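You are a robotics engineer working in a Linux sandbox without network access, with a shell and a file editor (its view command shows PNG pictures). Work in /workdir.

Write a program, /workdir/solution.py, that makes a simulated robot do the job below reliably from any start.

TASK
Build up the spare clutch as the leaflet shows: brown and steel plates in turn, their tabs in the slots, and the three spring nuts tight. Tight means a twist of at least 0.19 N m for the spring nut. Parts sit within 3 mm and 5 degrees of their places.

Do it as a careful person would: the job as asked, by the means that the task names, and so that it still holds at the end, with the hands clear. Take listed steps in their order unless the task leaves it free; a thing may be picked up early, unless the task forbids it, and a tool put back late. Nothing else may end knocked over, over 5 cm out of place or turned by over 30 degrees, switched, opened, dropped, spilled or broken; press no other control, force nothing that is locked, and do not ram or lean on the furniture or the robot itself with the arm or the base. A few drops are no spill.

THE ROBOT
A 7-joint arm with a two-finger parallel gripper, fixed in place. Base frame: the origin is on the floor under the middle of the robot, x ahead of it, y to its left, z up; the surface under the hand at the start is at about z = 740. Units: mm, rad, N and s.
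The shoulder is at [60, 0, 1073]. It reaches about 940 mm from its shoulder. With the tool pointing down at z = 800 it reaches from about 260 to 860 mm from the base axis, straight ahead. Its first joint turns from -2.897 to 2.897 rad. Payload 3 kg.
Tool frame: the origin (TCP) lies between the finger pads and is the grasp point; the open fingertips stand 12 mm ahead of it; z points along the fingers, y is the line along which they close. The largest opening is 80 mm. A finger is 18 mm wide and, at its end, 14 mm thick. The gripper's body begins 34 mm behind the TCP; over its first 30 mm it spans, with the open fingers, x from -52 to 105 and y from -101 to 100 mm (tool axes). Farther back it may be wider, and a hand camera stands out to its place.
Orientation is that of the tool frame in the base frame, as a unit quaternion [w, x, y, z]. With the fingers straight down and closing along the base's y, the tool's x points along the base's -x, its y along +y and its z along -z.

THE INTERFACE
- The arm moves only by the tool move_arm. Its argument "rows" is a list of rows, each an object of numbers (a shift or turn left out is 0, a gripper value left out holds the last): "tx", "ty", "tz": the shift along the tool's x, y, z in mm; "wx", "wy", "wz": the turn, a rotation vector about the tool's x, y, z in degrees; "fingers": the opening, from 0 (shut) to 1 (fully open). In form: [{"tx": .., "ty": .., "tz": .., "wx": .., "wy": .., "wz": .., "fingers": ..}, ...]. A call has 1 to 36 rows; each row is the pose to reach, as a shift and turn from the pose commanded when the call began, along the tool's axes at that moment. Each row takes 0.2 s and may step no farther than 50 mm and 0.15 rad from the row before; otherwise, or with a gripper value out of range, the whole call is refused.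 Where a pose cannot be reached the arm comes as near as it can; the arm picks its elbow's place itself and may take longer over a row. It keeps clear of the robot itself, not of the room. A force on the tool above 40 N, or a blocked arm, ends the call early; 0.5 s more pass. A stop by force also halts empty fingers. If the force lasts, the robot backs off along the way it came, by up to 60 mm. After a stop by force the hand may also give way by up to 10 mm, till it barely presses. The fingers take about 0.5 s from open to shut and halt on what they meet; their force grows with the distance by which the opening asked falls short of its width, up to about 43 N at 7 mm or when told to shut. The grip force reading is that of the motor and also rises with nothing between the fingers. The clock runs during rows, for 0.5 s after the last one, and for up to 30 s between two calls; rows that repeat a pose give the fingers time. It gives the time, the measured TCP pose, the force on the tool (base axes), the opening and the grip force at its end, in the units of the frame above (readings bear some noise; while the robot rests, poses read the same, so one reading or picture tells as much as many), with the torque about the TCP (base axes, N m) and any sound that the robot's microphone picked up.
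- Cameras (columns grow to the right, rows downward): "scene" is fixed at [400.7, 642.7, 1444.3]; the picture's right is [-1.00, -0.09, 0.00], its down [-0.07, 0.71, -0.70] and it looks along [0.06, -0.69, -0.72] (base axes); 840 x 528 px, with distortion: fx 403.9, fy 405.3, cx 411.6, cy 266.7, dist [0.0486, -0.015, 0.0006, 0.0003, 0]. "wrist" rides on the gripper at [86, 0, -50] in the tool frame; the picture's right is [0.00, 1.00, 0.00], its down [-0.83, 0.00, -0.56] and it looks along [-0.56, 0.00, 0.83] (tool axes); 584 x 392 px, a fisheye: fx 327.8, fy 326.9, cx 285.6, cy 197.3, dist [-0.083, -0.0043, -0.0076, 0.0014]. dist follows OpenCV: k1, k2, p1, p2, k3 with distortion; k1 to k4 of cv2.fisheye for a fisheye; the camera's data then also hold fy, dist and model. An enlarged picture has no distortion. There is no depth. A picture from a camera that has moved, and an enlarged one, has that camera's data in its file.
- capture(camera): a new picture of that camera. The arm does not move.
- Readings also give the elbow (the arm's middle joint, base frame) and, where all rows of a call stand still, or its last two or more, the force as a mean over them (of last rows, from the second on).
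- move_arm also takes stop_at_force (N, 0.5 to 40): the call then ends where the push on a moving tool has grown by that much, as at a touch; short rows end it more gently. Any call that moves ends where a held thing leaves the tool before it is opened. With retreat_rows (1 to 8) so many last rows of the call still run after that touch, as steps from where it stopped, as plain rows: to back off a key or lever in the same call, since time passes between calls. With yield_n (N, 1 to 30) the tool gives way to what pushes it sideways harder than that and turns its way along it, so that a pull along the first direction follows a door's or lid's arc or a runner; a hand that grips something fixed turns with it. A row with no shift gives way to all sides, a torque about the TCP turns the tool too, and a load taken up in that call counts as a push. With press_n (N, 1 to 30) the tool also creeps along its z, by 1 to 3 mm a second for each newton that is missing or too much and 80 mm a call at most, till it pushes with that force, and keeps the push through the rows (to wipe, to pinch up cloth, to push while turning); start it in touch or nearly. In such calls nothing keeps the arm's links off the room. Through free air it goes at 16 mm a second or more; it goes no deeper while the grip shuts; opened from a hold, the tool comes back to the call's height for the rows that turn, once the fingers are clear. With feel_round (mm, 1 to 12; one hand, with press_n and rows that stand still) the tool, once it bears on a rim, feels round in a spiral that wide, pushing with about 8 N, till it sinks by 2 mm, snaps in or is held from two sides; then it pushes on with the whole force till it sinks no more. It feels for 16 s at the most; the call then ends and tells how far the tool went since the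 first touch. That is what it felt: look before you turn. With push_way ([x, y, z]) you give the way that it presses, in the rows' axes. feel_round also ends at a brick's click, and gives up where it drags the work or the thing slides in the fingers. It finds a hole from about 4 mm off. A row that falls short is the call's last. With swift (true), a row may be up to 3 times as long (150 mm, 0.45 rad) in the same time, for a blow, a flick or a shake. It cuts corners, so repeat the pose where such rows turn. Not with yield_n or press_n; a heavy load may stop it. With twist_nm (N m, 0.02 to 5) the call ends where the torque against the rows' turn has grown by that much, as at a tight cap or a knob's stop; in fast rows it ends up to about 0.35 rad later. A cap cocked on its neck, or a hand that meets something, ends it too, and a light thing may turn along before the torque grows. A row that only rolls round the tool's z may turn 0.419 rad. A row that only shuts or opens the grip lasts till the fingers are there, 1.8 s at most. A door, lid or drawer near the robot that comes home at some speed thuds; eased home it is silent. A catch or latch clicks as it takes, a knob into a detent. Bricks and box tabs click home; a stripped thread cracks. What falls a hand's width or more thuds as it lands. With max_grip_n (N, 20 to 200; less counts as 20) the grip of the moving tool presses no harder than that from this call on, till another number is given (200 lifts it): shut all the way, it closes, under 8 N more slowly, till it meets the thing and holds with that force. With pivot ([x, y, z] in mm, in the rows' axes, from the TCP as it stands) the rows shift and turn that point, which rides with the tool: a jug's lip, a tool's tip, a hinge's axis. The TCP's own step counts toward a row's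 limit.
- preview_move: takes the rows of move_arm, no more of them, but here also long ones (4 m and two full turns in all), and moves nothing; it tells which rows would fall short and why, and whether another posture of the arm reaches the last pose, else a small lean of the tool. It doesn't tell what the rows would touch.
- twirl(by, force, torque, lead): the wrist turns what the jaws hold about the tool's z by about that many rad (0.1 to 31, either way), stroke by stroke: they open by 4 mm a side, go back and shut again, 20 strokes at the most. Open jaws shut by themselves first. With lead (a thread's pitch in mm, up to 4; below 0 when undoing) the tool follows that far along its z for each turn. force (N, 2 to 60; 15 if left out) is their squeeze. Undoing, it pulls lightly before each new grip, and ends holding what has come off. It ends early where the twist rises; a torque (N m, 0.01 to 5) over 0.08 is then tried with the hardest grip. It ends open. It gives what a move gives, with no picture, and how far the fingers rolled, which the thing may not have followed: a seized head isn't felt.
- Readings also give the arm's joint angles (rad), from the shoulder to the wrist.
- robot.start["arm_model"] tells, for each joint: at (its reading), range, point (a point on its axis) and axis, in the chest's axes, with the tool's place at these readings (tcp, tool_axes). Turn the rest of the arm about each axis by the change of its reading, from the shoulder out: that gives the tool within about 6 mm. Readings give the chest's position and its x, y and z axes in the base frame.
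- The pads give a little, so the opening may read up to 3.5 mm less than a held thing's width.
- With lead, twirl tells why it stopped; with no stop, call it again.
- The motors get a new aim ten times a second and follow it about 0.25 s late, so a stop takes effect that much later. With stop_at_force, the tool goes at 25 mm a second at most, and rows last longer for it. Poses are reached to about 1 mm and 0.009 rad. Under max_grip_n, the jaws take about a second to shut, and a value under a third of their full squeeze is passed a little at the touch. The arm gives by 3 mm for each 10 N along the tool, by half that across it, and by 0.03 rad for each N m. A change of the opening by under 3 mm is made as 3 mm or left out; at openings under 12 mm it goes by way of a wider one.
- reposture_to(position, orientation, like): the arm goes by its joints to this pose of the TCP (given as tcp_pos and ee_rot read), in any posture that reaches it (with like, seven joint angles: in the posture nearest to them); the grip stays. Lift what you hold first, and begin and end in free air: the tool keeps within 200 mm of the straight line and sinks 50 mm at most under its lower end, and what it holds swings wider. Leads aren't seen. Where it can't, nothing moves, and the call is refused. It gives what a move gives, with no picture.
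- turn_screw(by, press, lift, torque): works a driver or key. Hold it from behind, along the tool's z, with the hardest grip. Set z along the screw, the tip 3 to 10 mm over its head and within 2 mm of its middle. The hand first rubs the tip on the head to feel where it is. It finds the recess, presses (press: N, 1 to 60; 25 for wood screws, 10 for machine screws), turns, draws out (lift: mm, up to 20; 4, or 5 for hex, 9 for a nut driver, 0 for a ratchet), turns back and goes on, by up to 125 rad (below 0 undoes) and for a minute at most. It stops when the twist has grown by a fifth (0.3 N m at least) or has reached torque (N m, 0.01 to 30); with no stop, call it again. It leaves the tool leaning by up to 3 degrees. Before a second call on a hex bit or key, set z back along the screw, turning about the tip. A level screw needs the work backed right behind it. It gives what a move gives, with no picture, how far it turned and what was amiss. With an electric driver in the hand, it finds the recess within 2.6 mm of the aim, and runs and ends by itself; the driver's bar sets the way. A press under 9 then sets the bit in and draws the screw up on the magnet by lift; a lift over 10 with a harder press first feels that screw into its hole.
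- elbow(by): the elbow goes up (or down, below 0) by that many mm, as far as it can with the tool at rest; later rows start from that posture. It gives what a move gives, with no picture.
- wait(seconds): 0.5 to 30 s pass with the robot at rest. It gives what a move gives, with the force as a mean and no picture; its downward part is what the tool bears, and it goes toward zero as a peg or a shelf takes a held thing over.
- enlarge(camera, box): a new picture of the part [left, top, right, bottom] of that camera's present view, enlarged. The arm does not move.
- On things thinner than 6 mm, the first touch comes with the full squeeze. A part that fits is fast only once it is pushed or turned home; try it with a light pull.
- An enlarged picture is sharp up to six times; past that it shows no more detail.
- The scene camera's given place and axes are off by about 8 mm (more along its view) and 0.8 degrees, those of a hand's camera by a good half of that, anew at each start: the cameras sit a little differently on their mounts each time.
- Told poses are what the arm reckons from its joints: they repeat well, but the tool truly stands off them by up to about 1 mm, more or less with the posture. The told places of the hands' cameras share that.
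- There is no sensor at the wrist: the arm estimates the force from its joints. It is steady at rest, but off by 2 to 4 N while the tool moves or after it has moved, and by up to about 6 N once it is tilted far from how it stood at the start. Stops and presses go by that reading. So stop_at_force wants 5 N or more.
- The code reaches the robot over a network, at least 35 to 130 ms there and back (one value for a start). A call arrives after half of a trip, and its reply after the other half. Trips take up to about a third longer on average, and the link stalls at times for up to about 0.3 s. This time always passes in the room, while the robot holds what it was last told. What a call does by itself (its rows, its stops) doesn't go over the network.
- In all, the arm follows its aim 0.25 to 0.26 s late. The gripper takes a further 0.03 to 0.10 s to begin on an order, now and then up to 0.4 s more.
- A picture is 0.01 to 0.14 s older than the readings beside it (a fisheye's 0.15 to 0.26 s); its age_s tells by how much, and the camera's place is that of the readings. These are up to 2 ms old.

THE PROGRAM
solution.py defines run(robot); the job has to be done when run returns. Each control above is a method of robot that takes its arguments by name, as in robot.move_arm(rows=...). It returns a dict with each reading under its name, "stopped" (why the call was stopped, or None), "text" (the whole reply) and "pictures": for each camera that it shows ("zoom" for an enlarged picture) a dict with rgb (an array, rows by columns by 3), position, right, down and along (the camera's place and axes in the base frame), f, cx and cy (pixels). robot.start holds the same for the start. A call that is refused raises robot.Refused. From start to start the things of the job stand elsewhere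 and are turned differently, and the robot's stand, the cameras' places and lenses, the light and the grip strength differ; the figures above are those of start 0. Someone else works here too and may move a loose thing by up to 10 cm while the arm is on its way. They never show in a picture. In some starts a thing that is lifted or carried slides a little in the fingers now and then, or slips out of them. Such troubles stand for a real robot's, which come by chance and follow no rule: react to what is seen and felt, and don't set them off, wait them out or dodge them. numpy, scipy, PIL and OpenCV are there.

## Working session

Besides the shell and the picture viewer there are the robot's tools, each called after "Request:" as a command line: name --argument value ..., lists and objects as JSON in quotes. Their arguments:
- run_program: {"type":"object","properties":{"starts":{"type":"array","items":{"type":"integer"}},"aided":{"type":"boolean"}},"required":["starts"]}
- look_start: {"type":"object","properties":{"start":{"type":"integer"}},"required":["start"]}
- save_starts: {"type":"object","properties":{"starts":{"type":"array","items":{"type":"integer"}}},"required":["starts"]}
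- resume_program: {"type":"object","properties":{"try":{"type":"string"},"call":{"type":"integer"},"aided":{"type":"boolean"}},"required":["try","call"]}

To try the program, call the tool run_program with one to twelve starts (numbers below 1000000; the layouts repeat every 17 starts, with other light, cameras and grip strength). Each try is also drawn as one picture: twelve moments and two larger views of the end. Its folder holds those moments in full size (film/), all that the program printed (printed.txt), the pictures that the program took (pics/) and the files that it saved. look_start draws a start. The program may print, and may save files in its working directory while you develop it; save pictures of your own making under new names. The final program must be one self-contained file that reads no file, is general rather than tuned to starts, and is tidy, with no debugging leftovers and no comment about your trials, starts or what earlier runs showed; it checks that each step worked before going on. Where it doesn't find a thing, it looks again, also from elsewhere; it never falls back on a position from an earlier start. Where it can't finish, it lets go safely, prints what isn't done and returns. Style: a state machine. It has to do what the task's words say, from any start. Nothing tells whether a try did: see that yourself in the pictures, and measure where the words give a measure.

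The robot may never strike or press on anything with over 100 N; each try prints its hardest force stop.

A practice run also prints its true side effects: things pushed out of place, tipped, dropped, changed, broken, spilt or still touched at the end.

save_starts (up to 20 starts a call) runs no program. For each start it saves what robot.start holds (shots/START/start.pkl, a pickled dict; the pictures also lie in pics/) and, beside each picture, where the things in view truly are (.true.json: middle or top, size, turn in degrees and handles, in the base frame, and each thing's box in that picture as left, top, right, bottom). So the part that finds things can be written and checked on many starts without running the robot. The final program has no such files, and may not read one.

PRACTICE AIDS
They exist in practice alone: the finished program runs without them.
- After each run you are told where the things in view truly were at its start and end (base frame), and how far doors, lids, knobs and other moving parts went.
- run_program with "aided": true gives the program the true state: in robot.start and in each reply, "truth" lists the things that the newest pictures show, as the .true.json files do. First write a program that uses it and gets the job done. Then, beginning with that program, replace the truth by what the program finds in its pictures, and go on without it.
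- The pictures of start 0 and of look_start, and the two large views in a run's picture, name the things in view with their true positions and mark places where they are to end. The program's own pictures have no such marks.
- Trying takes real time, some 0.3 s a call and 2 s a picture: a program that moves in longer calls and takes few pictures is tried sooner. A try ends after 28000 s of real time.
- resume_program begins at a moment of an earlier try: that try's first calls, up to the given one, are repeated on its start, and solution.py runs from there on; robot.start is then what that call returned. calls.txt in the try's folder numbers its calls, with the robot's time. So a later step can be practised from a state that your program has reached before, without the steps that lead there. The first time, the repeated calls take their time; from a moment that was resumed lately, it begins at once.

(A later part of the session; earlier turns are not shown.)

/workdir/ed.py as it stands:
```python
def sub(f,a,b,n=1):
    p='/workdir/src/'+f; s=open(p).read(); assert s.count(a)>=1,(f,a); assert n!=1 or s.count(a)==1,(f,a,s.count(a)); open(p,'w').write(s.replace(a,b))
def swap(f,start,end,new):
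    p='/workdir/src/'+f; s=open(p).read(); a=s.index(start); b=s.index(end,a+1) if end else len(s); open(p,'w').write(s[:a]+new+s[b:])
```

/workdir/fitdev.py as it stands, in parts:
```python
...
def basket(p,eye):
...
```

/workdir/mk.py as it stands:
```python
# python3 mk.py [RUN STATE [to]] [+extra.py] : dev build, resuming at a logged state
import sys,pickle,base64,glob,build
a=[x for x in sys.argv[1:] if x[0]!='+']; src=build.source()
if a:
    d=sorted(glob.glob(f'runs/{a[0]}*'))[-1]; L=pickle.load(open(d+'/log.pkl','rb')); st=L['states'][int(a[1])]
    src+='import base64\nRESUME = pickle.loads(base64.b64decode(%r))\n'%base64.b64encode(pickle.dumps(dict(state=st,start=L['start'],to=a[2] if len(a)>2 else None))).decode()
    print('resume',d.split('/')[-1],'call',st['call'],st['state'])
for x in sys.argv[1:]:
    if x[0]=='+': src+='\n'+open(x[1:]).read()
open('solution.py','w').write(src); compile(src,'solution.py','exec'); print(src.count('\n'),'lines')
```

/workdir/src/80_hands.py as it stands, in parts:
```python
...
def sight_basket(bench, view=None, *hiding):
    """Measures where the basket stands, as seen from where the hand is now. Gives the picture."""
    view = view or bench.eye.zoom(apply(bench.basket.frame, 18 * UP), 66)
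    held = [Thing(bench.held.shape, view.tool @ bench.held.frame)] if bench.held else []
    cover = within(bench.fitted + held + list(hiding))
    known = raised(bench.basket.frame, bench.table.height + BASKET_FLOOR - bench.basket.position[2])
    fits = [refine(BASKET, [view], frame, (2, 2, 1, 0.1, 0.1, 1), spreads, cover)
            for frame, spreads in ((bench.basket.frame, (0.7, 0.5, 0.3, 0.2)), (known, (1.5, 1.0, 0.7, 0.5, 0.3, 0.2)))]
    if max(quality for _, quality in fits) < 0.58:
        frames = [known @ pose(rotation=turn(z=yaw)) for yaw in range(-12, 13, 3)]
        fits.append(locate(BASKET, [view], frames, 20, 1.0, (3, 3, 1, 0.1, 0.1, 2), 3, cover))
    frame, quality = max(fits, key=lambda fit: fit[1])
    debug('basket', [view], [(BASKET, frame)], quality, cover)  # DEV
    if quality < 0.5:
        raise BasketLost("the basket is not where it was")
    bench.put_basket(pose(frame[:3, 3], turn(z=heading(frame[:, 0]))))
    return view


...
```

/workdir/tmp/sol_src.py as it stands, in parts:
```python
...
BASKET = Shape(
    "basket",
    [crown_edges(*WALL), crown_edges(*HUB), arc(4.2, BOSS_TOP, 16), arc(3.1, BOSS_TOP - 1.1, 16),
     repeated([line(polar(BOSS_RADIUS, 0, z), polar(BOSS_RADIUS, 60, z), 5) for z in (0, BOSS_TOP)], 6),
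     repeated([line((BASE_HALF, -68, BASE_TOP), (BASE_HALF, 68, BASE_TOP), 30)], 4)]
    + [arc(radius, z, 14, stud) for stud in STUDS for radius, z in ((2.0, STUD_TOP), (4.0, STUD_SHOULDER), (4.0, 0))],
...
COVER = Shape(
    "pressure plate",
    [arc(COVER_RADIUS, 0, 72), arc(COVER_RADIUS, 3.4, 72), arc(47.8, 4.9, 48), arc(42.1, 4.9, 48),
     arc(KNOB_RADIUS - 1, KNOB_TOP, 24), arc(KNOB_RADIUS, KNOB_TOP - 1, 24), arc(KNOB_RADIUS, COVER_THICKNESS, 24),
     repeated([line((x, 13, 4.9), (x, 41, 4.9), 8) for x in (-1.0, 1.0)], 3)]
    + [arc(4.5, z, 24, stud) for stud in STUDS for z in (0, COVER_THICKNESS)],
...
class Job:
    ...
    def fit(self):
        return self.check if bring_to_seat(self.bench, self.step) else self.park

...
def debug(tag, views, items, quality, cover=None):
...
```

```bash
cd /workdir; python3 - <<'EOF'
from ed import *
sub('80_hands.py','''    frame, quality = max(fits, key=lambda fit: fit[1])
    debug('basket', [view], [(BASKET, frame)], quality, cover)  # DEV
    if quality < 0.5:''','''    frame, quality = max(fits, key=lambda fit: fit[1] - 0.015 * min(3.0, math.dist(fit[0][:3, 3], bench.basket.position)))
    debug('basket', [view], [(BASKET, frame)], quality, cover)  # DEV
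    if quality < (0.4 if held and held[0].shape is COVER else 0.5):''')
EOF
python3 mk.py; cp -r src tmp/src_v035; cat summ.py
```

```text
2579 lines
import sys,glob,re
for d in sorted(glob.glob(f'/workdir/runs/{sys.argv[1]}*'),key=lambda d:int(d.split('start')[-1])):
    L=open(d+'/printed.txt').read().split('\n'); n=int(d.split('start')[-1])
    print('==',d.split('/')[-1],'layout',n%17,'|',[l for l in L if l.strip()][-1][:70])
    st=''; last=None
    for l in L:
        if l.startswith('['): st=l
        hit=l.startswith('Setback') or '!!' in l or 'Error' in l
        if 'moved in hand' in l:
            v=[float(x) for x in re.findall(r'-?\d+\.\d*',l)]
            hit=max(map(abs,v[:3]))>1.6 or max(map(abs,v[3:6]))>4
        if 'seated short' in l: hit=float(l.split()[3])>0.8
        if 'check off' in l: hit=float(l.split()[2])>1.5 or float(l.split()[4])>3.5
        if re.search(r'#\d+ ',l): hit=float(re.search(r' q (\S+)',l).group(1))<0.5
        if hit and l!=last: print('   ',' '.join(st.split()[:6]),'|',l.strip()[:125]); last=l
```

Request:
run_program --starts '[42,43,47,49,50,35,34,36,37,38]' --aided true

```text
start 42: the program crashed; ended at 5 s after 3 calls; force stops 0; side effects: none; picture: runs/035_start42/film.png
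truly, at the start (base frame, mm): clutch basket middle [502.0, 514.0, 785.0], turned -44.0 degrees; brown friction plate middle [257.0, 558.0, 758.0], turned -53.0 degrees; steel clutch plate middle [169.0, 674.0, 758.0], turned -53.0 degrees; brown friction plate middle [285.0, 763.0, 758.0], turned -53.0 degrees; steel clutch plate middle [373.0, 647.0, 758.0], turned -53.0 degrees; brown friction plate middle [765.0, 280.0, 766.0], turned -43.0 degrees; clutch pusher middle [683.0, 500.0, 747.0], turned -39.0 degrees; pressure plate middle [797.0, 211.0, 761.0], turned -153.0 degrees; red clutch spring middle [715.0, 144.0, 758.0], turned -140.0 degrees; red clutch spring middle [579.0, 407.0, 758.0], turned -81.0 degrees; red clutch spring middle [445.0, 296.0, 747.0], turned -134.0 degrees; spring nut middle [488.0, 258.0, 754.0], turned -72.0 degrees; spring nut middle [479.0, 327.0, 747.0], turned 36.0 degrees; spring nut middle [659.0, 380.0, 754.0], turned 106.0 degrees; clutch plate board middle [271.0, 661.0, 748.0], turned -53.0 degrees
truly, at the end (base frame, mm): clutch basket middle [502.0, 514.0, 785.0], turned -44.0 degrees; brown friction plate middle [257.0, 558.0, 758.0], turned -53.0 degrees; steel clutch plate middle [169.0, 674.0, 758.0], turned -53.0 degrees; brown friction plate middle [285.0, 763.0, 758.0], turned -53.0 degrees; steel clutch plate middle [373.0, 647.0, 758.0], turned -53.0 degrees; brown friction plate middle [765.0, 280.0, 766.0], turned -43.0 degrees; clutch pusher middle [683.0, 500.0, 747.0], turned -39.0 degrees; pressure plate middle [797.0, 211.0, 761.0], turned -153.0 degrees; red clutch spring middle [715.0, 144.0, 758.0], turned -140.0 degrees; red clutch spring middle [579.0, 407.0, 758.0], turned -81.0 degrees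; red clutch spring middle [445.0, 296.0, 747.0], turned -134.0 degrees; spring nut middle [488.0, 258.0, 754.0], turned -72.0 degrees; spring nut middle [479.0, 327.0, 747.0], turned 36.0 degrees; spring nut middle [659.0, 380.0, 754.0], turned 106.0 degrees; clutch leaflet middle [725.0, 635.0, 873.0], turned -40.0 degrees; clutch plate board middle [271.0, 661.0, 748.0], turned -53.0 degrees
[0] calibrate step 0 call 0 t 0 cpu 0
Traceback (most recent call last):
  File "solution.py", line 2515, in run
    Job(robot).run()
    ~~~~~~~~~~~~~~^^
  File "solution.py", line 2284, in run
    state = state()
  File "solution.py", line 2294, in calibrate
    calibrate_eye(self.bench, first_sight(self.bench))
    ~~~~~~~~~~~~~^^^^^^^^^^^^^^^^^^^^^^^^^^^^^^^^^^^^^
  File "solution.py", line 1409, in calibrate_eye
    fingers, quality = sight_fingers(bench)
                       ~~~~~~~~~~~~~^^^^^^^
  File "solution.py", line 1398, in sight_fingers
    frame, quality = locate(fingers_shape(arm.gap), [view], frames, 20, 0.4, (3, 3, 3, 0.5, 0.5, 0.5), 6)
                            ^^^^^^^^^^^^^
NameError: name 'fingers_shape' is not defined

start 43: the program crashed; ended at 4 s after 3 calls; force stops 0; side effects: none; picture: runs/035_start43/film.png
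truly, at the start (base frame, mm): clutch basket middle [493.0, 441.0, 785.0], turned -47.0 degrees; brown friction plate middle [251.0, 499.0, 758.0], turned -53.0 degrees; steel clutch plate middle [163.0, 616.0, 758.0], turned -53.0 degrees; brown friction plate middle [279.0, 704.0, 758.0], turned -53.0 degrees; steel clutch plate middle [367.0, 588.0, 758.0], turned -53.0 degrees; brown friction plate middle [768.0, 217.0, 758.0], turned -46.0 degrees; clutch pusher middle [503.0, 220.0, 756.0], turned -164.0 degrees; pressure plate middle [660.0, 365.0, 767.0], turned 155.0 degrees; red clutch spring middle [542.0, 337.0, 747.0], turned -134.0 degrees; red clutch spring middle [483.0, 249.0, 758.0], turned 99.0 degrees; red clutch spring middle [670.0, 139.0, 758.0], turned -81.0 degrees; spring nut middle [762.0, 348.0, 747.0], turned 133.0 degrees; spring nut middle [463.0, 180.0, 745.0], turned -95.0 degrees; spring nut middle [667.0, 203.0, 754.0], turned -140.0 degrees; clutch plate board middle [265.0, 602.0, 748.0], turned -53.0 degrees; clutch spring board middle [662.0, 220.0, 750.0], turned -46.0 degrees
truly, at the end (base frame, mm): clutch basket middle [493.0, 441.0, 785.0], turned -47.0 degrees; brown friction plate middle [251.0, 499.0, 758.0], turned -53.0 degrees; steel clutch plate middle [163.0, 616.0, 758.0], turned -53.0 degrees; brown friction plate middle [279.0, 704.0, 758.0], turned -53.0 degrees; steel clutch plate middle [367.0, 588.0, 758.0], turned -53.0 degrees; brown friction plate middle [768.0, 217.0, 758.0], turned -46.0 degrees; clutch pusher middle [503.0, 220.0, 756.0], turned -164.0 degrees; pressure plate middle [660.0, 365.0, 767.0], turned 155.0 degrees; red clutch spring middle [542.0, 337.0, 747.0], turned -134.0 degrees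; red clutch spring middle [483.0, 249.0, 758.0], turned 99.0 degrees; red clutch spring middle [670.0, 139.0, 758.0], turned -81.0 degrees; spring nut middle [762.0, 348.0, 747.0], turned 133.0 degrees; spring nut middle [463.0, 180.0, 745.0], turned -95.0 degrees; spring nut middle [667.0, 203.0, 754.0], turned -140.0 degrees; clutch leaflet middle [677.0, 623.0, 873.0], turned -42.0 degrees; clutch spring board middle [662.0, 220.0, 750.0], turned -46.0 degrees
[0] calibrate step 0 call 0 t 0 cpu 0
Traceback (most recent call last):
  File "solution.py", line 2515, in run
    Job(robot).run()
    ~~~~~~~~~~~~~~^^
  File "solution.py", line 2284, in run
    state = state()
  File "solution.py", line 2294, in calibrate
    calibrate_eye(self.bench, first_sight(self.bench))
    ~~~~~~~~~~~~~^^^^^^^^^^^^^^^^^^^^^^^^^^^^^^^^^^^^^
  File "solution.py", line 1409, in calibrate_eye
    fingers, quality = sight_fingers(bench)
                       ~~~~~~~~~~~~~^^^^^^^
  File "solution.py", line 1398, in sight_fingers
    frame, quality = locate(fingers_shape(arm.gap), [view], frames, 20, 0.4, (3, 3, 3, 0.5, 0.5, 0.5), 6)
                            ^^^^^^^^^^^^^
NameError: name 'fingers_shape' is not defined

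start 47: the program crashed; ended at 5 s after 3 calls; force stops 0; side effects: none; picture: runs/035_start47/film.png
truly, at the start (base frame, mm): clutch basket middle [501.0, 566.0, 785.0], turned -28.0 degrees; brown friction plate middle [215.0, 555.0, 758.0], turned -45.0 degrees; steel clutch plate middle [112.0, 659.0, 758.0], turned -45.0 degrees; brown friction plate middle [216.0, 761.0, 758.0], turned -45.0 degrees; steel clutch plate middle [319.0, 657.0, 758.0], turned -45.0 degrees; brown friction plate middle [743.0, 323.0, 758.0], turned -41.0 degrees; clutch pusher middle [803.0, 356.0, 756.0], turned 34.0 degrees; pressure plate middle [613.0, 410.0, 767.0], turned -130.0 degrees; red clutch spring middle [673.0, 277.0, 758.0], turned 38.0 degrees; red clutch spring middle [643.0, 535.0, 747.0], turned 142.0 degrees; red clutch spring middle [699.0, 439.0, 758.0], turned 103.0 degrees; spring nut middle [661.0, 200.0, 754.0], turned -159.0 degrees; spring nut middle [755.0, 433.0, 747.0], turned -163.0 degrees; spring nut middle [717.0, 209.0, 754.0], turned 11.0 degrees; clutch plate board middle [215.0, 658.0, 748.0], turned -45.0 degrees; yellow nut driver middle [585.0, 205.0, 764.0], turned -41.0 degrees
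truly, at the end (base frame, mm): clutch basket middle [501.0, 566.0, 785.0], turned -28.0 degrees; brown friction plate middle [215.0, 555.0, 758.0], turned -45.0 degrees; steel clutch plate middle [112.0, 659.0, 758.0], turned -45.0 degrees; brown friction plate middle [216.0, 761.0, 758.0], turned -45.0 degrees; steel clutch plate middle [319.0, 657.0, 758.0], turned -45.0 degrees; brown friction plate middle [743.0, 323.0, 758.0], turned -41.0 degrees; clutch pusher middle [803.0, 356.0, 756.0], turned 34.0 degrees; pressure plate middle [613.0, 410.0, 767.0], turned -130.0 degrees; red clutch spring middle [673.0, 277.0, 758.0], turned 38.0 degrees; red clutch spring middle [643.0, 535.0, 747.0], turned 142.0 degrees; red clutch spring middle [699.0, 439.0, 758.0], turned 103.0 degrees; spring nut middle [661.0, 200.0, 754.0], turned -159.0 degrees; spring nut middle [755.0, 433.0, 747.0], turned -163.0 degrees; spring nut middle [717.0, 209.0, 754.0], turned 11.0 degrees; clutch leaflet middle [612.0, 759.0, 873.0], turned -46.0 degrees; clutch spring board middle [637.0, 316.0, 750.0], turned -41.0 degrees
[0] calibrate step 0 call 0 t 0 cpu 0
Traceback (most recent call last):
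  File "solution.py", line 2515, in run
    Job(robot).run()
    ~~~~~~~~~~~~~~^^
  File "solution.py", line 2284, in run
    state = state()
  File "solution.py", line 2294, in calibrate
    calibrate_eye(self.bench, first_sight(self.bench))
    ~~~~~~~~~~~~~^^^^^^^^^^^^^^^^^^^^^^^^^^^^^^^^^^^^^
  File "solution.py", line 1409, in calibrate_eye
    fingers, quality = sight_fingers(bench)
                       ~~~~~~~~~~~~~^^^^^^^
  File "solution.py", line 1398, in sight_fingers
    frame, quality = locate(fingers_shape(arm.gap), [view], frames, 20, 0.4, (3, 3, 3, 0.5, 0.5, 0.5), 6)
                            ^^^^^^^^^^^^^
NameError: name 'fingers_shape' is not defined

start 49: the program crashed; ended at 4 s after 3 calls; force stops 0; side effects: none; picture: runs/035_start49/film.png
truly, at the start (base frame, mm): clutch basket middle [534.0, 481.0, 785.0], turned -42.0 degrees; brown friction plate middle [252.0, 513.0, 758.0], turned -49.0 degrees; steel clutch plate middle [156.0, 624.0, 758.0], turned -49.0 degrees; brown friction plate middle [267.0, 719.0, 758.0], turned -49.0 degrees; steel clutch plate middle [362.0, 608.0, 758.0], turned -49.0 degrees; brown friction plate middle [809.0, 230.0, 758.0], turned -51.0 degrees; clutch pusher middle [814.0, 292.0, 756.0], turned -136.0 degrees; pressure plate middle [717.0, 345.0, 767.0], turned -51.0 degrees; red clutch spring middle [630.0, 301.0, 758.0], turned -51.0 degrees; red clutch spring middle [540.0, 260.0, 758.0], turned 72.0 degrees; red clutch spring middle [858.0, 318.0, 747.0], turned 131.0 degrees; spring nut middle [679.0, 273.0, 754.0], turned -37.0 degrees; spring nut middle [651.0, 408.0, 747.0], turned 82.0 degrees; spring nut middle [597.0, 264.0, 754.0], turned 17.0 degrees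; clutch plate board middle [259.0, 616.0, 748.0], turned -49.0 degrees
truly, at the end (base frame, mm): clutch basket middle [534.0, 481.0, 785.0], turned -42.0 degrees; brown friction plate middle [252.0, 513.0, 758.0], turned -49.0 degrees; steel clutch plate middle [156.0, 624.0, 758.0], turned -49.0 degrees; brown friction plate middle [267.0, 719.0, 758.0], turned -49.0 degrees; steel clutch plate middle [362.0, 608.0, 758.0], turned -49.0 degrees; brown friction plate middle [809.0, 230.0, 758.0], turned -51.0 degrees; clutch pusher middle [814.0, 292.0, 756.0], turned -136.0 degrees; pressure plate middle [717.0, 345.0, 767.0], turned -51.0 degrees; red clutch spring middle [630.0, 301.0, 758.0], turned -51.0 degrees; red clutch spring middle [540.0, 260.0, 758.0], turned 72.0 degrees; red clutch spring middle [858.0, 318.0, 747.0], turned 131.0 degrees; spring nut middle [679.0, 273.0, 754.0], turned -37.0 degrees; spring nut middle [651.0, 408.0, 747.0], turned 82.0 degrees; spring nut middle [597.0, 264.0, 754.0], turned 17.0 degrees; clutch leaflet middle [702.0, 668.0, 873.0], turned -48.0 degrees; clutch spring board middle [704.0, 242.0, 750.0], turned -51.0 degrees
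[0] calibrate step 0 call 0 t 0 cpu 0
Traceback (most recent call last):
  File "solution.py", line 2515, in run
    Job(robot).run()
    ~~~~~~~~~~~~~~^^
  File "solution.py", line 2284, in run
    state = state()
  File "solution.py", line 2294, in calibrate
    calibrate_eye(self.bench, first_sight(self.bench))
    ~~~~~~~~~~~~~^^^^^^^^^^^^^^^^^^^^^^^^^^^^^^^^^^^^^
  File "solution.py", line 1409, in calibrate_eye
    fingers, quality = sight_fingers(bench)
                       ~~~~~~~~~~~~~^^^^^^^
  File "solution.py", line 1398, in sight_fingers
    frame, quality = locate(fingers_shape(arm.gap), [view], frames, 20, 0.4, (3, 3, 3, 0.5, 0.5, 0.5), 6)
                            ^^^^^^^^^^^^^
NameError: name 'fingers_shape' is not defined

start 50: the program crashed; ended at 5 s after 3 calls; force stops 0; side effects: none; picture: runs/035_start50/film.png
truly, at the start (base frame, mm): clutch basket middle [608.0, 388.0, 785.0], turned -52.0 degrees; brown friction plate middle [375.0, 456.0, 758.0], turned -41.0 degrees; steel clutch plate middle [266.0, 552.0, 758.0], turned -41.0 degrees; brown friction plate middle [362.0, 662.0, 758.0], turned -41.0 degrees; steel clutch plate middle [472.0, 565.0, 758.0], turned -41.0 degrees; brown friction plate middle [875.0, 171.0, 758.0], turned -47.0 degrees; clutch pusher middle [816.0, 112.0, 756.0], turned 109.0 degrees; pressure plate middle [838.0, 278.0, 765.0], turned 44.0 degrees; red clutch spring middle [852.0, 78.0, 758.0], turned -139.0 degrees; red clutch spring middle [763.0, 144.0, 758.0], turned -70.0 degrees; red clutch spring middle [766.0, 368.0, 758.0], turned 82.0 degrees; spring nut middle [711.0, 213.0, 754.0], turned 178.0 degrees; spring nut middle [763.0, 196.0, 754.0], turned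 60.0 degrees; spring nut middle [663.0, 267.0, 754.0], turned -127.0 degrees; yellow nut driver middle [708.0, 67.0, 764.0], turned -47.0 degrees
truly, at the end (base frame, mm): clutch basket middle [608.0, 388.0, 785.0], turned -52.0 degrees; brown friction plate middle [375.0, 456.0, 758.0], turned -41.0 degrees; steel clutch plate middle [266.0, 552.0, 758.0], turned -41.0 degrees; brown friction plate middle [362.0, 662.0, 758.0], turned -41.0 degrees; steel clutch plate middle [472.0, 565.0, 758.0], turned -41.0 degrees; brown friction plate middle [875.0, 171.0, 758.0], turned -47.0 degrees; clutch pusher middle [816.0, 112.0, 756.0], turned 109.0 degrees; pressure plate middle [838.0, 278.0, 765.0], turned 44.0 degrees; red clutch spring middle [852.0, 78.0, 758.0], turned -139.0 degrees; red clutch spring middle [763.0, 144.0, 758.0], turned -70.0 degrees; red clutch spring middle [766.0, 368.0, 758.0], turned 82.0 degrees; spring nut middle [711.0, 213.0, 754.0], turned 178.0 degrees; spring nut middle [763.0, 196.0, 754.0], turned 60.0 degrees; spring nut middle [663.0, 267.0, 754.0], turned -127.0 degrees; clutch leaflet middle [740.0, 619.0, 873.0], turned -48.0 degrees; clutch spring board middle [769.0, 174.0, 750.0], turned -47.0 degrees
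[0] calibrate step 0 call 0 t 0 cpu 0
Traceback (most recent call last):
  File "solution.py", line 2515, in run
    Job(robot).run()
    ~~~~~~~~~~~~~~^^
  File "solution.py", line 2284, in run
    state = state()
  File "solution.py", line 2294, in calibrate
    calibrate_eye(self.bench, first_sight(self.bench))
    ~~~~~~~~~~~~~^^^^^^^^^^^^^^^^^^^^^^^^^^^^^^^^^^^^^
  File "solution.py", line 1409, in calibrate_eye
    fingers, quality = sight_fingers(bench)
                       ~~~~~~~~~~~~~^^^^^^^
  File "solution.py", line 1398, in sight_fingers
    frame, quality = locate(fingers_shape(arm.gap), [view], frames, 20, 0.4, (3, 3, 3, 0.5, 0.5, 0.5), 6)
                            ^^^^^^^^^^^^^
NameError: name 'fingers_shape' is not defined

start 35: the program crashed; ended at 5 s after 3 calls; force stops 0; side effects: none; picture: runs/035_start35/film.png
truly, at the start (base frame, mm): clutch basket middle [494.0, 490.0, 785.0], turned -47.0 degrees; brown friction plate middle [180.0, 499.0, 758.0], turned -49.0 degrees; steel clutch plate middle [85.0, 609.0, 758.0], turned -49.0 degrees; brown friction plate middle [195.0, 705.0, 758.0], turned -49.0 degrees; steel clutch plate middle [291.0, 594.0, 758.0], turned -49.0 degrees; brown friction plate middle [751.0, 204.0, 758.0], turned -52.0 degrees; clutch pusher middle [796.0, 298.0, 748.0], turned -71.0 degrees; pressure plate middle [659.0, 275.0, 767.0], turned 107.0 degrees; red clutch spring middle [685.0, 149.0, 758.0], turned 46.0 degrees; red clutch spring middle [585.0, 354.0, 758.0], turned 173.0 degrees; red clutch spring middle [610.0, 160.0, 758.0], turned -5.0 degrees; spring nut middle [470.0, 223.0, 754.0], turned 79.0 degrees; spring nut middle [706.0, 116.0, 754.0], turned 141.0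 degrees; spring nut middle [468.0, 310.0, 745.0], turned -97.0 degrees; clutch plate board middle [188.0, 602.0, 748.0], turned -49.0 degrees
truly, at the end (base frame, mm): clutch basket middle [494.0, 490.0, 785.0], turned -47.0 degrees; brown friction plate middle [180.0, 499.0, 758.0], turned -49.0 degrees; steel clutch plate middle [85.0, 609.0, 758.0], turned -49.0 degrees; brown friction plate middle [195.0, 705.0, 758.0], turned -49.0 degrees; steel clutch plate middle [291.0, 594.0, 758.0], turned -49.0 degrees; brown friction plate middle [751.0, 204.0, 758.0], turned -52.0 degrees; clutch pusher middle [796.0, 298.0, 748.0], turned -71.0 degrees; pressure plate middle [659.0, 275.0, 767.0], turned 107.0 degrees; red clutch spring middle [685.0, 149.0, 758.0], turned 46.0 degrees; red clutch spring middle [585.0, 354.0, 758.0], turned 173.0 degrees; red clutch spring middle [610.0, 160.0, 758.0], turned -5.0 degrees; spring nut middle [470.0, 223.0, 754.0], turned 79.0 degrees; spring nut middle [706.0, 116.0, 754.0], turned 141.0 degrees; spring nut middle [468.0, 310.0, 745.0], turned -97.0 degrees; clutch leaflet middle [695.0, 571.0, 873.0], turned -46.0 degrees; clutch spring board middle [646.0, 217.0, 750.0], turned -52.0 degrees
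[0] calibrate step 0 call 0 t 0 cpu 0
Traceback (most recent call last):
  File "solution.py", line 2515, in run
    Job(robot).run()
    ~~~~~~~~~~~~~~^^
  File "solution.py", line 2284, in run
    state = state()
  File "solution.py", line 2294, in calibrate
    calibrate_eye(self.bench, first_sight(self.bench))
    ~~~~~~~~~~~~~^^^^^^^^^^^^^^^^^^^^^^^^^^^^^^^^^^^^^
  File "solution.py", line 1409, in calibrate_eye
    fingers, quality = sight_fingers(bench)
                       ~~~~~~~~~~~~~^^^^^^^
  File "solution.py", line 1398, in sight_fingers
    frame, quality = locate(fingers_shape(arm.gap), [view], frames, 20, 0.4, (3, 3, 3, 0.5, 0.5, 0.5), 6)
                            ^^^^^^^^^^^^^
NameError: name 'fingers_shape' is not defined

start 34: the program crashed; ended at 5 s after 3 calls; force stops 0; side effects: none; picture: runs/035_start34/film.png
truly, at the start (base frame, mm): clutch basket middle [573.0, -10.0, 785.0], turned -180.0 degrees; brown friction plate middle [405.0, 204.0, 758.0], turned -79.0 degrees; steel clutch plate middle [376.0, 347.0, 758.0], turned -79.0 degrees; brown friction plate middle [519.0, 375.0, 758.0], turned -79.0 degrees; steel clutch plate middle [548.0, 232.0, 758.0], turned -79.0 degrees; brown friction plate middle [590.0, -343.0, 758.0], turned -90.0 degrees; clutch pusher middle [591.0, -349.0, 756.0], turned -95.0 degrees; pressure plate middle [636.0, -199.0, 767.0], turned 97.0 degrees; red clutch spring middle [367.0, -141.0, 758.0], turned 73.0 degrees; red clutch spring middle [513.0, -133.0, 758.0], turned -79.0 degrees; red clutch spring middle [523.0, -428.0, 749.0], turned 24.0 degrees; spring nut middle [428.0, -136.0, 754.0], turned -56.0 degrees; spring nut middle [466.0, -359.0, 754.0],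 turned 66.0 degrees; spring nut middle [450.0, -210.0, 754.0], turned 104.0 degrees; yellow nut driver middle [397.0, -303.0, 764.0], turned -90.0 degrees; clutch spring board middle [515.0, -268.0, 750.0], turned -90.0 degrees
truly, at the end (base frame, mm): clutch basket middle [573.0, -10.0, 785.0], turned -180.0 degrees; brown friction plate middle [405.0, 204.0, 758.0], turned -79.0 degrees; steel clutch plate middle [376.0, 347.0, 758.0], turned -79.0 degrees; brown friction plate middle [519.0, 375.0, 758.0], turned -79.0 degrees; steel clutch plate middle [548.0, 232.0, 758.0], turned -79.0 degrees; brown friction plate middle [590.0, -343.0, 758.0], turned -90.0 degrees; clutch pusher middle [591.0, -349.0, 756.0], turned -95.0 degrees; pressure plate middle [636.0, -199.0, 767.0], turned 97.0 degrees; red clutch spring middle [367.0, -141.0, 758.0], turned 73.0 degrees; red clutch spring middle [513.0, -133.0, 758.0], turned -79.0 degrees; red clutch spring middle [523.0, -428.0, 749.0], turned 24.0 degrees; spring nut middle [428.0, -136.0, 754.0], turned -56.0 degrees; spring nut middle [466.0, -359.0, 754.0], turned 66.0 degrees; spring nut middle [450.0, -210.0, 754.0], turned 104.0 degrees; clutch leaflet middle [822.0, 43.0, 873.0], turned -89.0 degrees; clutch spring board middle [515.0, -268.0, 750.0], turned -90.0 degrees
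[0] calibrate step 0 call 0 t 0 cpu 0
Traceback (most recent call last):
  File "solution.py", line 2515, in run
    Job(robot).run()
    ~~~~~~~~~~~~~~^^
  File "solution.py", line 2284, in run
    state = state()
  File "solution.py", line 2294, in calibrate
    calibrate_eye(self.bench, first_sight(self.bench))
    ~~~~~~~~~~~~~^^^^^^^^^^^^^^^^^^^^^^^^^^^^^^^^^^^^^
  File "solution.py", line 1409, in calibrate_eye
    fingers, quality = sight_fingers(bench)
                       ~~~~~~~~~~~~~^^^^^^^
  File "solution.py", line 1398, in sight_fingers
    frame, quality = locate(fingers_shape(arm.gap), [view], frames, 20, 0.4, (3, 3, 3, 0.5, 0.5, 0.5), 6)
                            ^^^^^^^^^^^^^
NameError: name 'fingers_shape' is not defined

start 36: the program crashed; ended at 5 s after 3 calls; force stops 0; side effects: none; picture: runs/035_start36/film.png
truly, at the start (base frame, mm): clutch basket middle [625.0, 416.0, 785.0], turned -47.0 degrees; brown friction plate middle [407.0, 453.0, 758.0], turned -43.0 degrees; steel clutch plate middle [301.0, 552.0, 758.0], turned -43.0 degrees; brown friction plate middle [401.0, 659.0, 758.0], turned -43.0 degrees; steel clutch plate middle [507.0, 559.0, 758.0], turned -43.0 degrees; brown friction plate middle [872.0, 175.0, 758.0], turned -45.0 degrees; clutch pusher middle [861.0, 260.0, 756.0], turned -25.0 degrees; pressure plate middle [791.0, 333.0, 765.0], turned -32.0 degrees; red clutch spring middle [910.0, 78.0, 747.0], turned 49.0 degrees; red clutch spring middle [809.0, 44.0, 758.0], turned -60.0 degrees; red clutch spring middle [694.0, 172.0, 758.0], turned -108.0 degrees; spring nut middle [745.0, 179.0, 754.0], turned -163.0 degrees; spring nut middle [590.0, 189.0, 754.0], turned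 110.0 degrees; spring nut middle [670.0, 304.0, 745.0], turned 83.0 degrees; clutch plate board middle [404.0, 556.0, 748.0], turned -43.0 degrees
truly, at the end (base frame, mm): clutch basket middle [625.0, 416.0, 785.0], turned -47.0 degrees; brown friction plate middle [407.0, 453.0, 758.0], turned -43.0 degrees; steel clutch plate middle [301.0, 552.0, 758.0], turned -43.0 degrees; brown friction plate middle [401.0, 659.0, 758.0], turned -43.0 degrees; steel clutch plate middle [507.0, 559.0, 758.0], turned -43.0 degrees; brown friction plate middle [872.0, 175.0, 758.0], turned -45.0 degrees; clutch pusher middle [861.0, 260.0, 756.0], turned -25.0 degrees; pressure plate middle [791.0, 333.0, 765.0], turned -32.0 degrees; red clutch spring middle [910.0, 78.0, 747.0], turned 49.0 degrees; red clutch spring middle [809.0, 44.0, 758.0], turned -60.0 degrees; red clutch spring middle [694.0, 172.0, 758.0], turned -108.0 degrees; spring nut middle [745.0, 179.0, 754.0], turned -163.0 degrees; spring nut middle [590.0, 189.0, 754.0], turned 110.0 degrees; spring nut middle [670.0, 304.0, 745.0], turned 83.0 degrees; clutch leaflet middle [800.0, 573.0, 873.0], turned -44.0 degrees; clutch plate board middle [404.0, 556.0, 748.0], turned -43.0 degrees
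[0] calibrate step 0 call 0 t 0 cpu 0
Traceback (most recent call last):
  File "solution.py", line 2515, in run
    Job(robot).run()
    ~~~~~~~~~~~~~~^^
  File "solution.py", line 2284, in run
    state = state()
  File "solution.py", line 2294, in calibrate
    calibrate_eye(self.bench, first_sight(self.bench))
    ~~~~~~~~~~~~~^^^^^^^^^^^^^^^^^^^^^^^^^^^^^^^^^^^^^
  File "solution.py", line 1409, in calibrate_eye
    fingers, quality = sight_fingers(bench)
                       ~~~~~~~~~~~~~^^^^^^^
  File "solution.py", line 1398, in sight_fingers
    frame, quality = locate(fingers_shape(arm.gap), [view], frames, 20, 0.4, (3, 3, 3, 0.5, 0.5, 0.5), 6)
                            ^^^^^^^^^^^^^
NameError: name 'fingers_shape' is not defined

start 37: the program crashed; ended at 5 s after 3 calls; force stops 0; side effects: none; picture: runs/035_start37/film.png
truly, at the start (base frame, mm): clutch basket middle [501.0, 494.0, 785.0], turned -48.0 degrees; brown friction plate middle [259.0, 534.0, 758.0], turned -45.0 degrees; steel clutch plate middle [156.0, 637.0, 758.0], turned -45.0 degrees; brown friction plate middle [260.0, 740.0, 758.0], turned -45.0 degrees; steel clutch plate middle [363.0, 636.0, 758.0], turned -45.0 degrees; brown friction plate middle [765.0, 281.0, 759.0], turned -45.0 degrees; clutch pusher middle [441.0, 320.0, 747.0], turned 31.0 degrees; pressure plate middle [861.0, 260.0, 760.0], turned 133.0 degrees; red clutch spring middle [651.0, 209.0, 758.0], turned -115.0 degrees; red clutch spring middle [593.0, 369.0, 758.0], turned -166.0 degrees; red clutch spring middle [671.0, 264.0, 758.0], turned 122.0 degrees; spring nut middle [557.0, 301.0, 754.0], turned -137.0 degrees; spring nut middle [495.0, 220.0, 749.0], turned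 123.0 degrees; spring nut middle [622.0, 440.0, 754.0], turned -17.0 degrees; clutch plate board middle [259.0, 637.0, 748.0], turned -45.0 degrees
truly, at the end (base frame, mm): clutch basket middle [501.0, 494.0, 785.0], turned -48.0 degrees; brown friction plate middle [259.0, 534.0, 758.0], turned -45.0 degrees; steel clutch plate middle [156.0, 637.0, 758.0], turned -45.0 degrees; brown friction plate middle [260.0, 740.0, 758.0], turned -45.0 degrees; steel clutch plate middle [363.0, 636.0, 758.0], turned -45.0 degrees; brown friction plate middle [765.0, 281.0, 759.0], turned -45.0 degrees; clutch pusher middle [441.0, 320.0, 747.0], turned 31.0 degrees; pressure plate middle [861.0, 260.0, 760.0], turned 133.0 degrees; red clutch spring middle [651.0, 209.0, 758.0], turned -115.0 degrees; red clutch spring middle [593.0, 369.0, 758.0], turned -166.0 degrees; red clutch spring middle [671.0, 264.0, 758.0], turned 122.0 degrees; spring nut middle [557.0, 301.0, 754.0], turned -137.0 degrees; spring nut middle [495.0, 220.0, 749.0], turned 123.0 degrees; spring nut middle [622.0, 440.0, 754.0], turned -17.0 degrees; clutch leaflet middle [652.0, 708.0, 873.0], turned -48.0 degrees; clutch spring board middle [660.0, 281.0, 750.0], turned -45.0 degrees
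[0] calibrate step 0 call 0 t 0 cpu 0
Traceback (most recent call last):
  File "solution.py", line 2515, in run
    Job(robot).run()
    ~~~~~~~~~~~~~~^^
  File "solution.py", line 2284, in run
    state = state()
  File "solution.py", line 2294, in calibrate
    calibrate_eye(self.bench, first_sight(self.bench))
    ~~~~~~~~~~~~~^^^^^^^^^^^^^^^^^^^^^^^^^^^^^^^^^^^^^
  File "solution.py", line 1409, in calibrate_eye
    fingers, quality = sight_fingers(bench)
                       ~~~~~~~~~~~~~^^^^^^^
  File "solution.py", line 1398, in sight_fingers
    frame, quality = locate(fingers_shape(arm.gap), [view], frames, 20, 0.4, (3, 3, 3, 0.5, 0.5, 0.5), 6)
                            ^^^^^^^^^^^^^
NameError: name 'fingers_shape' is not defined

start 38: the program crashed; ended at 5 s after 3 calls; force stops 0; side effects: none; picture: runs/035_start38/film.png
truly, at the start (base frame, mm): clutch basket middle [505.0, 526.0, 785.0], turned -136.0 degrees; brown friction plate middle [318.0, 600.0, 758.0], turned -42.0 degrees; steel clutch plate middle [210.0, 698.0, 758.0], turned -42.0 degrees; brown friction plate middle [308.0, 806.0, 758.0], turned -42.0 degrees; steel clutch plate middle [416.0, 708.0, 758.0], turned -42.0 degrees; brown friction plate middle [790.0, 262.0, 758.0], turned -53.0 degrees; clutch pusher middle [794.0, 274.0, 756.0], turned -111.0 degrees; pressure plate middle [702.0, 380.0, 767.0], turned -53.0 degrees; red clutch spring middle [749.0, 164.0, 758.0], turned -94.0 degrees; red clutch spring middle [503.0, 306.0, 758.0], turned 165.0 degrees; red clutch spring middle [712.0, 524.0, 749.0], turned -54.0 degrees; spring nut middle [681.0, 190.0, 754.0], turned -58.0 degrees; spring nut middle [581.0, 328.0, 754.0], turned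 -33.0 degrees; spring nut middle [631.0, 325.0, 754.0], turned -2.0 degrees; yellow nut driver middle [612.0, 178.0, 764.0], turned -53.0 degrees
truly, at the end (base frame, mm): clutch basket middle [505.0, 526.0, 785.0], turned -136.0 degrees; brown friction plate middle [318.0, 600.0, 758.0], turned -42.0 degrees; steel clutch plate middle [210.0, 698.0, 758.0], turned -42.0 degrees; brown friction plate middle [308.0, 806.0, 758.0], turned -42.0 degrees; steel clutch plate middle [416.0, 708.0, 758.0], turned -42.0 degrees; brown friction plate middle [790.0, 262.0, 758.0], turned -53.0 degrees; clutch pusher middle [794.0, 274.0, 756.0], turned -111.0 degrees; pressure plate middle [702.0, 380.0, 767.0], turned -53.0 degrees; red clutch spring middle [749.0, 164.0, 758.0], turned -94.0 degrees; red clutch spring middle [503.0, 306.0, 758.0], turned 165.0 degrees; red clutch spring middle [712.0, 524.0, 749.0], turned -54.0 degrees; spring nut middle [681.0, 190.0, 754.0], turned -58.0 degrees; spring nut middle [581.0, 328.0, 754.0], turned -33.0 degrees; spring nut middle [631.0, 325.0, 754.0], turned -2.0 degrees; clutch leaflet middle [706.0, 726.0, 873.0], turned -42.0 degrees; clutch plate board middle [313.0, 703.0, 748.0], turned -42.0 degrees
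[0] calibrate step 0 call 0 t 0 cpu 0
Traceback (most recent call last):
  File "solution.py", line 2515, in run
    Job(robot).run()
    ~~~~~~~~~~~~~~^^
  File "solution.py", line 2284, in run
    state = state()
  File "solution.py", line 2294, in calibrate
    calibrate_eye(self.bench, first_sight(self.bench))
    ~~~~~~~~~~~~~^^^^^^^^^^^^^^^^^^^^^^^^^^^^^^^^^^^^^
  File "solution.py", line 1409, in calibrate_eye
    fingers, quality = sight_fingers(bench)
                       ~~~~~~~~~~~~~^^^^^^^
  File "solution.py", line 1398, in sight_fingers
    frame, quality = locate(fingers_shape(arm.gap), [view], frames, 20, 0.4, (3, 3, 3, 0.5, 0.5, 0.5), 6)
                            ^^^^^^^^^^^^^
NameError: name 'fingers_shape' is not defined
```

```bash
cd /workdir && ls src tmp | head -80 && grep -n "fingers_shape" -r src tmp/src_v021 | head && diff tmp/src_v021/30_shapes.py src/30_shapes.py; python3 -m pyflakes --version
```

```text
src:
10_geometry.py
20_arm.py
30_shapes.py
40_vision.py
45_calib.py
50_layout.py
52_parts.py
55_terrain.py
57_find.py
60_bench.py
65_setup.py
70_plan.py
80_hands.py
85_nuts.py
86_driver.py
90_job.py
95_dev.py

tmp:
a.txt
b.txt
bfit0.pkl
close0.pkl
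close1.pkl
close11.pkl
close12.pkl
close15.pkl
close2.pkl
close3.pkl
close4.pkl
close5.pkl
close6.pkl
close7.pkl
close8.pkl
close9.pkl
leaf.png
loose0.pkl
loose1.pkl
loose11.pkl
loose12.pkl
loose15.pkl
loose2.pkl
loose3.pkl
loose4.pkl
loose5.pkl
loose6.pkl
loose7.pkl
loose8.pkl
loose9.pkl
m.png
m1.png
mount0.npy
mount4.npy
sc0.png
sc1.png
sc2.png
sol_src.py
src_v020
src_v021
src_v032
src_v035
t20.py
t21.py
t22.py
x_drv.py
x_drv2.py
x_drv3.py
x_drv4.py
x_sd.py
x_show.py
x_strip.py
x_torque.py
src/65_setup.py:26:    frame, quality = locate(fingers_shape(arm.gap), [view], frames, 20, 0.4, (3, 3, 3, 0.5, 0.5, 0.5), 6)
tmp/src_v021/65_setup.py:26:    frame, quality = locate(fingers_shape(arm.gap), [view], frames, 20, 0.4, (3, 3, 3, 0.5, 0.5, 0.5), 6)
tmp/src_v021/30_shapes.py:299:def fingers_shape(gap):
109a110,145
> class Turned(Shape):
>     """A body that is round about its z axis: pairs of a height and its radius there, and the heights
>     at which an edge or a change of colour runs round it."""
> 
>     def __init__(self, name, profile, rings):
>         self.heights, self.radii = np.array(profile, float).T
>         super().__init__(name, [arc(self.radius_at(z), z, 32) for z in rings], self.holds, depth=120.0)
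>         self.radius = np.abs(self.heights).max()
> 
>     def radius_at(self, z):
>         return np.interp(z, self.heights, self.radii, 0.0, 0.0)
> 
>     def holds(self, points):
>         return np.hypot(points[..., 0], points[..., 1]) < self.radius_at(points[..., 2]) - 0.15
> 
>     def meridian(self, spacing):
>         """Samples of the profile: rows of a height and a radius, and the direction in which it runs."""
>         return np.vstack([line((z0, r0, 0), (z1, r1, 0), math.ceil(math.hypot(z1 - z0, r1 - r0) / spacing))
>                           for (z0, r0), (z1, r1) in itertools.pairwise(zip(self.heights, self.radii))])[:, [0, 1, 3, 4]]
> 
>     @functools.cached_property
>     def skin(self):
>         return np.vstack([arc(radius, z, math.ceil(2 * math.pi * radius / SKIN_STEP))[:, :3]
>                           for z, radius, _, _ in self.meridian(SKIN_STEP)])
> 
>     def outlines(self, eye):
>         z, radius, rise, spread = self.meridian(2.5).T
>         cosine = (radius + spread / rise * (eye[2] - z)) / math.hypot(*eye[:2])
>         edges = [self.edges]
>         for side in (-1, 1):
>             angle = math.radians(heading(eye)) + side * np.arccos(np.clip(cosine, -1, 1))
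>             x, y = np.cos(angle), np.sin(angle)
>             edges.append(np.c_[radius * x, radius * y, z, spread * x, spread * y, rise][abs(cosine) < 0.9])
>         return np.vstack(edges)
> 
> 
284,305c320,329
< def driver_shape():
<     """The nut driver's frame lies in the middle of its axis, x pointing to the socket."""
<     profile = [(-115, 0), (-114, 7), (-111, 12.5), (-106, 16), (-99, 17.3), (-63, 17.3), (-48, 16), (-33, 13.3),
<                (-25, 13.2), (-16, 14.3), (-11, 13), (-8, 9), (-7, 3.6), (86, 3.6), (93, 6.6), (116, 6.6)]
<     edges = [line((x0, side * r0, 0), (x1, side * r1, 0), round(math.hypot(x1 - x0, r1 - r0) / 3))
<              for (x0, r0), (x1, r1) in zip(profile, profile[1:]) for side in (-1, 1)]
<     edges += [line((x, -10, z), (x, 10, z), 10) for x, z in ((-99, 14), (-32, 11))]
<     points = slab(0, 0, 116, 18, 0)
<     heights = np.interp(points[:, 0], *zip(*profile)) ** 2 - points[:, 1] ** 2
<     return Shape("nut driver", edges, tops=[(points + np.sqrt(np.abs(heights))[:, None] * UP)[heights > 0]])
< 
< 
< DRIVER, DRIVER_AXIS = driver_shape(), 15.0
< 
< 
< def fingers_shape(gap):
<     """The edges that the hand's camera sees of the fingertips, in the tool's frame."""
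<     edges = np.vstack([line((8.5, 2, 10), (8.5, 12, 10), 12), line((9, 9.25, -5), (9, 9.25, 8.5), 16),
<                        line((9, 1.5, -5.48), (9, 7.5, -5.48), 8), line((-8.3, 1.5, -5.6), (-8.3, 7, -5.6), 8),
<                        line((-7, 8.1, -5.6), (8, 8.1, -5.6), 12), line((9, 14.2, -5), (9, 14.1, 8.5), 16)])
<     edges[:, 1] += gap / 2
<     return Shape("fingers", [edges, edges * (1, -1, 1, 1, -1, 1)])
---
> # The nut driver's frame: in the middle of its axis, z pointing from the socket to the handle.
> DRIVER_HALF, HANDLE_RADIUS, SOCKET_MIDDLE = 115.2, 16.4, -100.0
> SOCKET_PROFILE = [(-DRIVER_HALF, 0), (-115.1, 7.0), (-114.6, 7.42), (-93.6, 7.42), (-87.4, 3.4), (-80, 3.4)]
> SOCKET_RINGS = [-114.9, -93.6, -87.4]
> DRIVER = Turned(
>     "nut driver",
>     SOCKET_PROFILE + [(8.2, 3.4), (8.6, 7.5), (10.8, 11.2), (14, 12.6), (17.8, 13.2), (26.8, 12.1), (32.8, 12.2), (53.8, 15.5),
>                       (65.8, 16.1), (85.8, HANDLE_RADIUS), (105.8, 16.3), (110, 14.6), (113.5, 10.5), (115, 5), (DRIVER_HALF, 0)],
>     SOCKET_RINGS + [32.5, 99.5])
> SOCKET = Turned("socket", np.subtract(SOCKET_PROFILE, (SOCKET_MIDDLE, 0)), np.subtract(SOCKET_RINGS, SOCKET_MIDDLE))
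python3.13: No module named pyflakes
```

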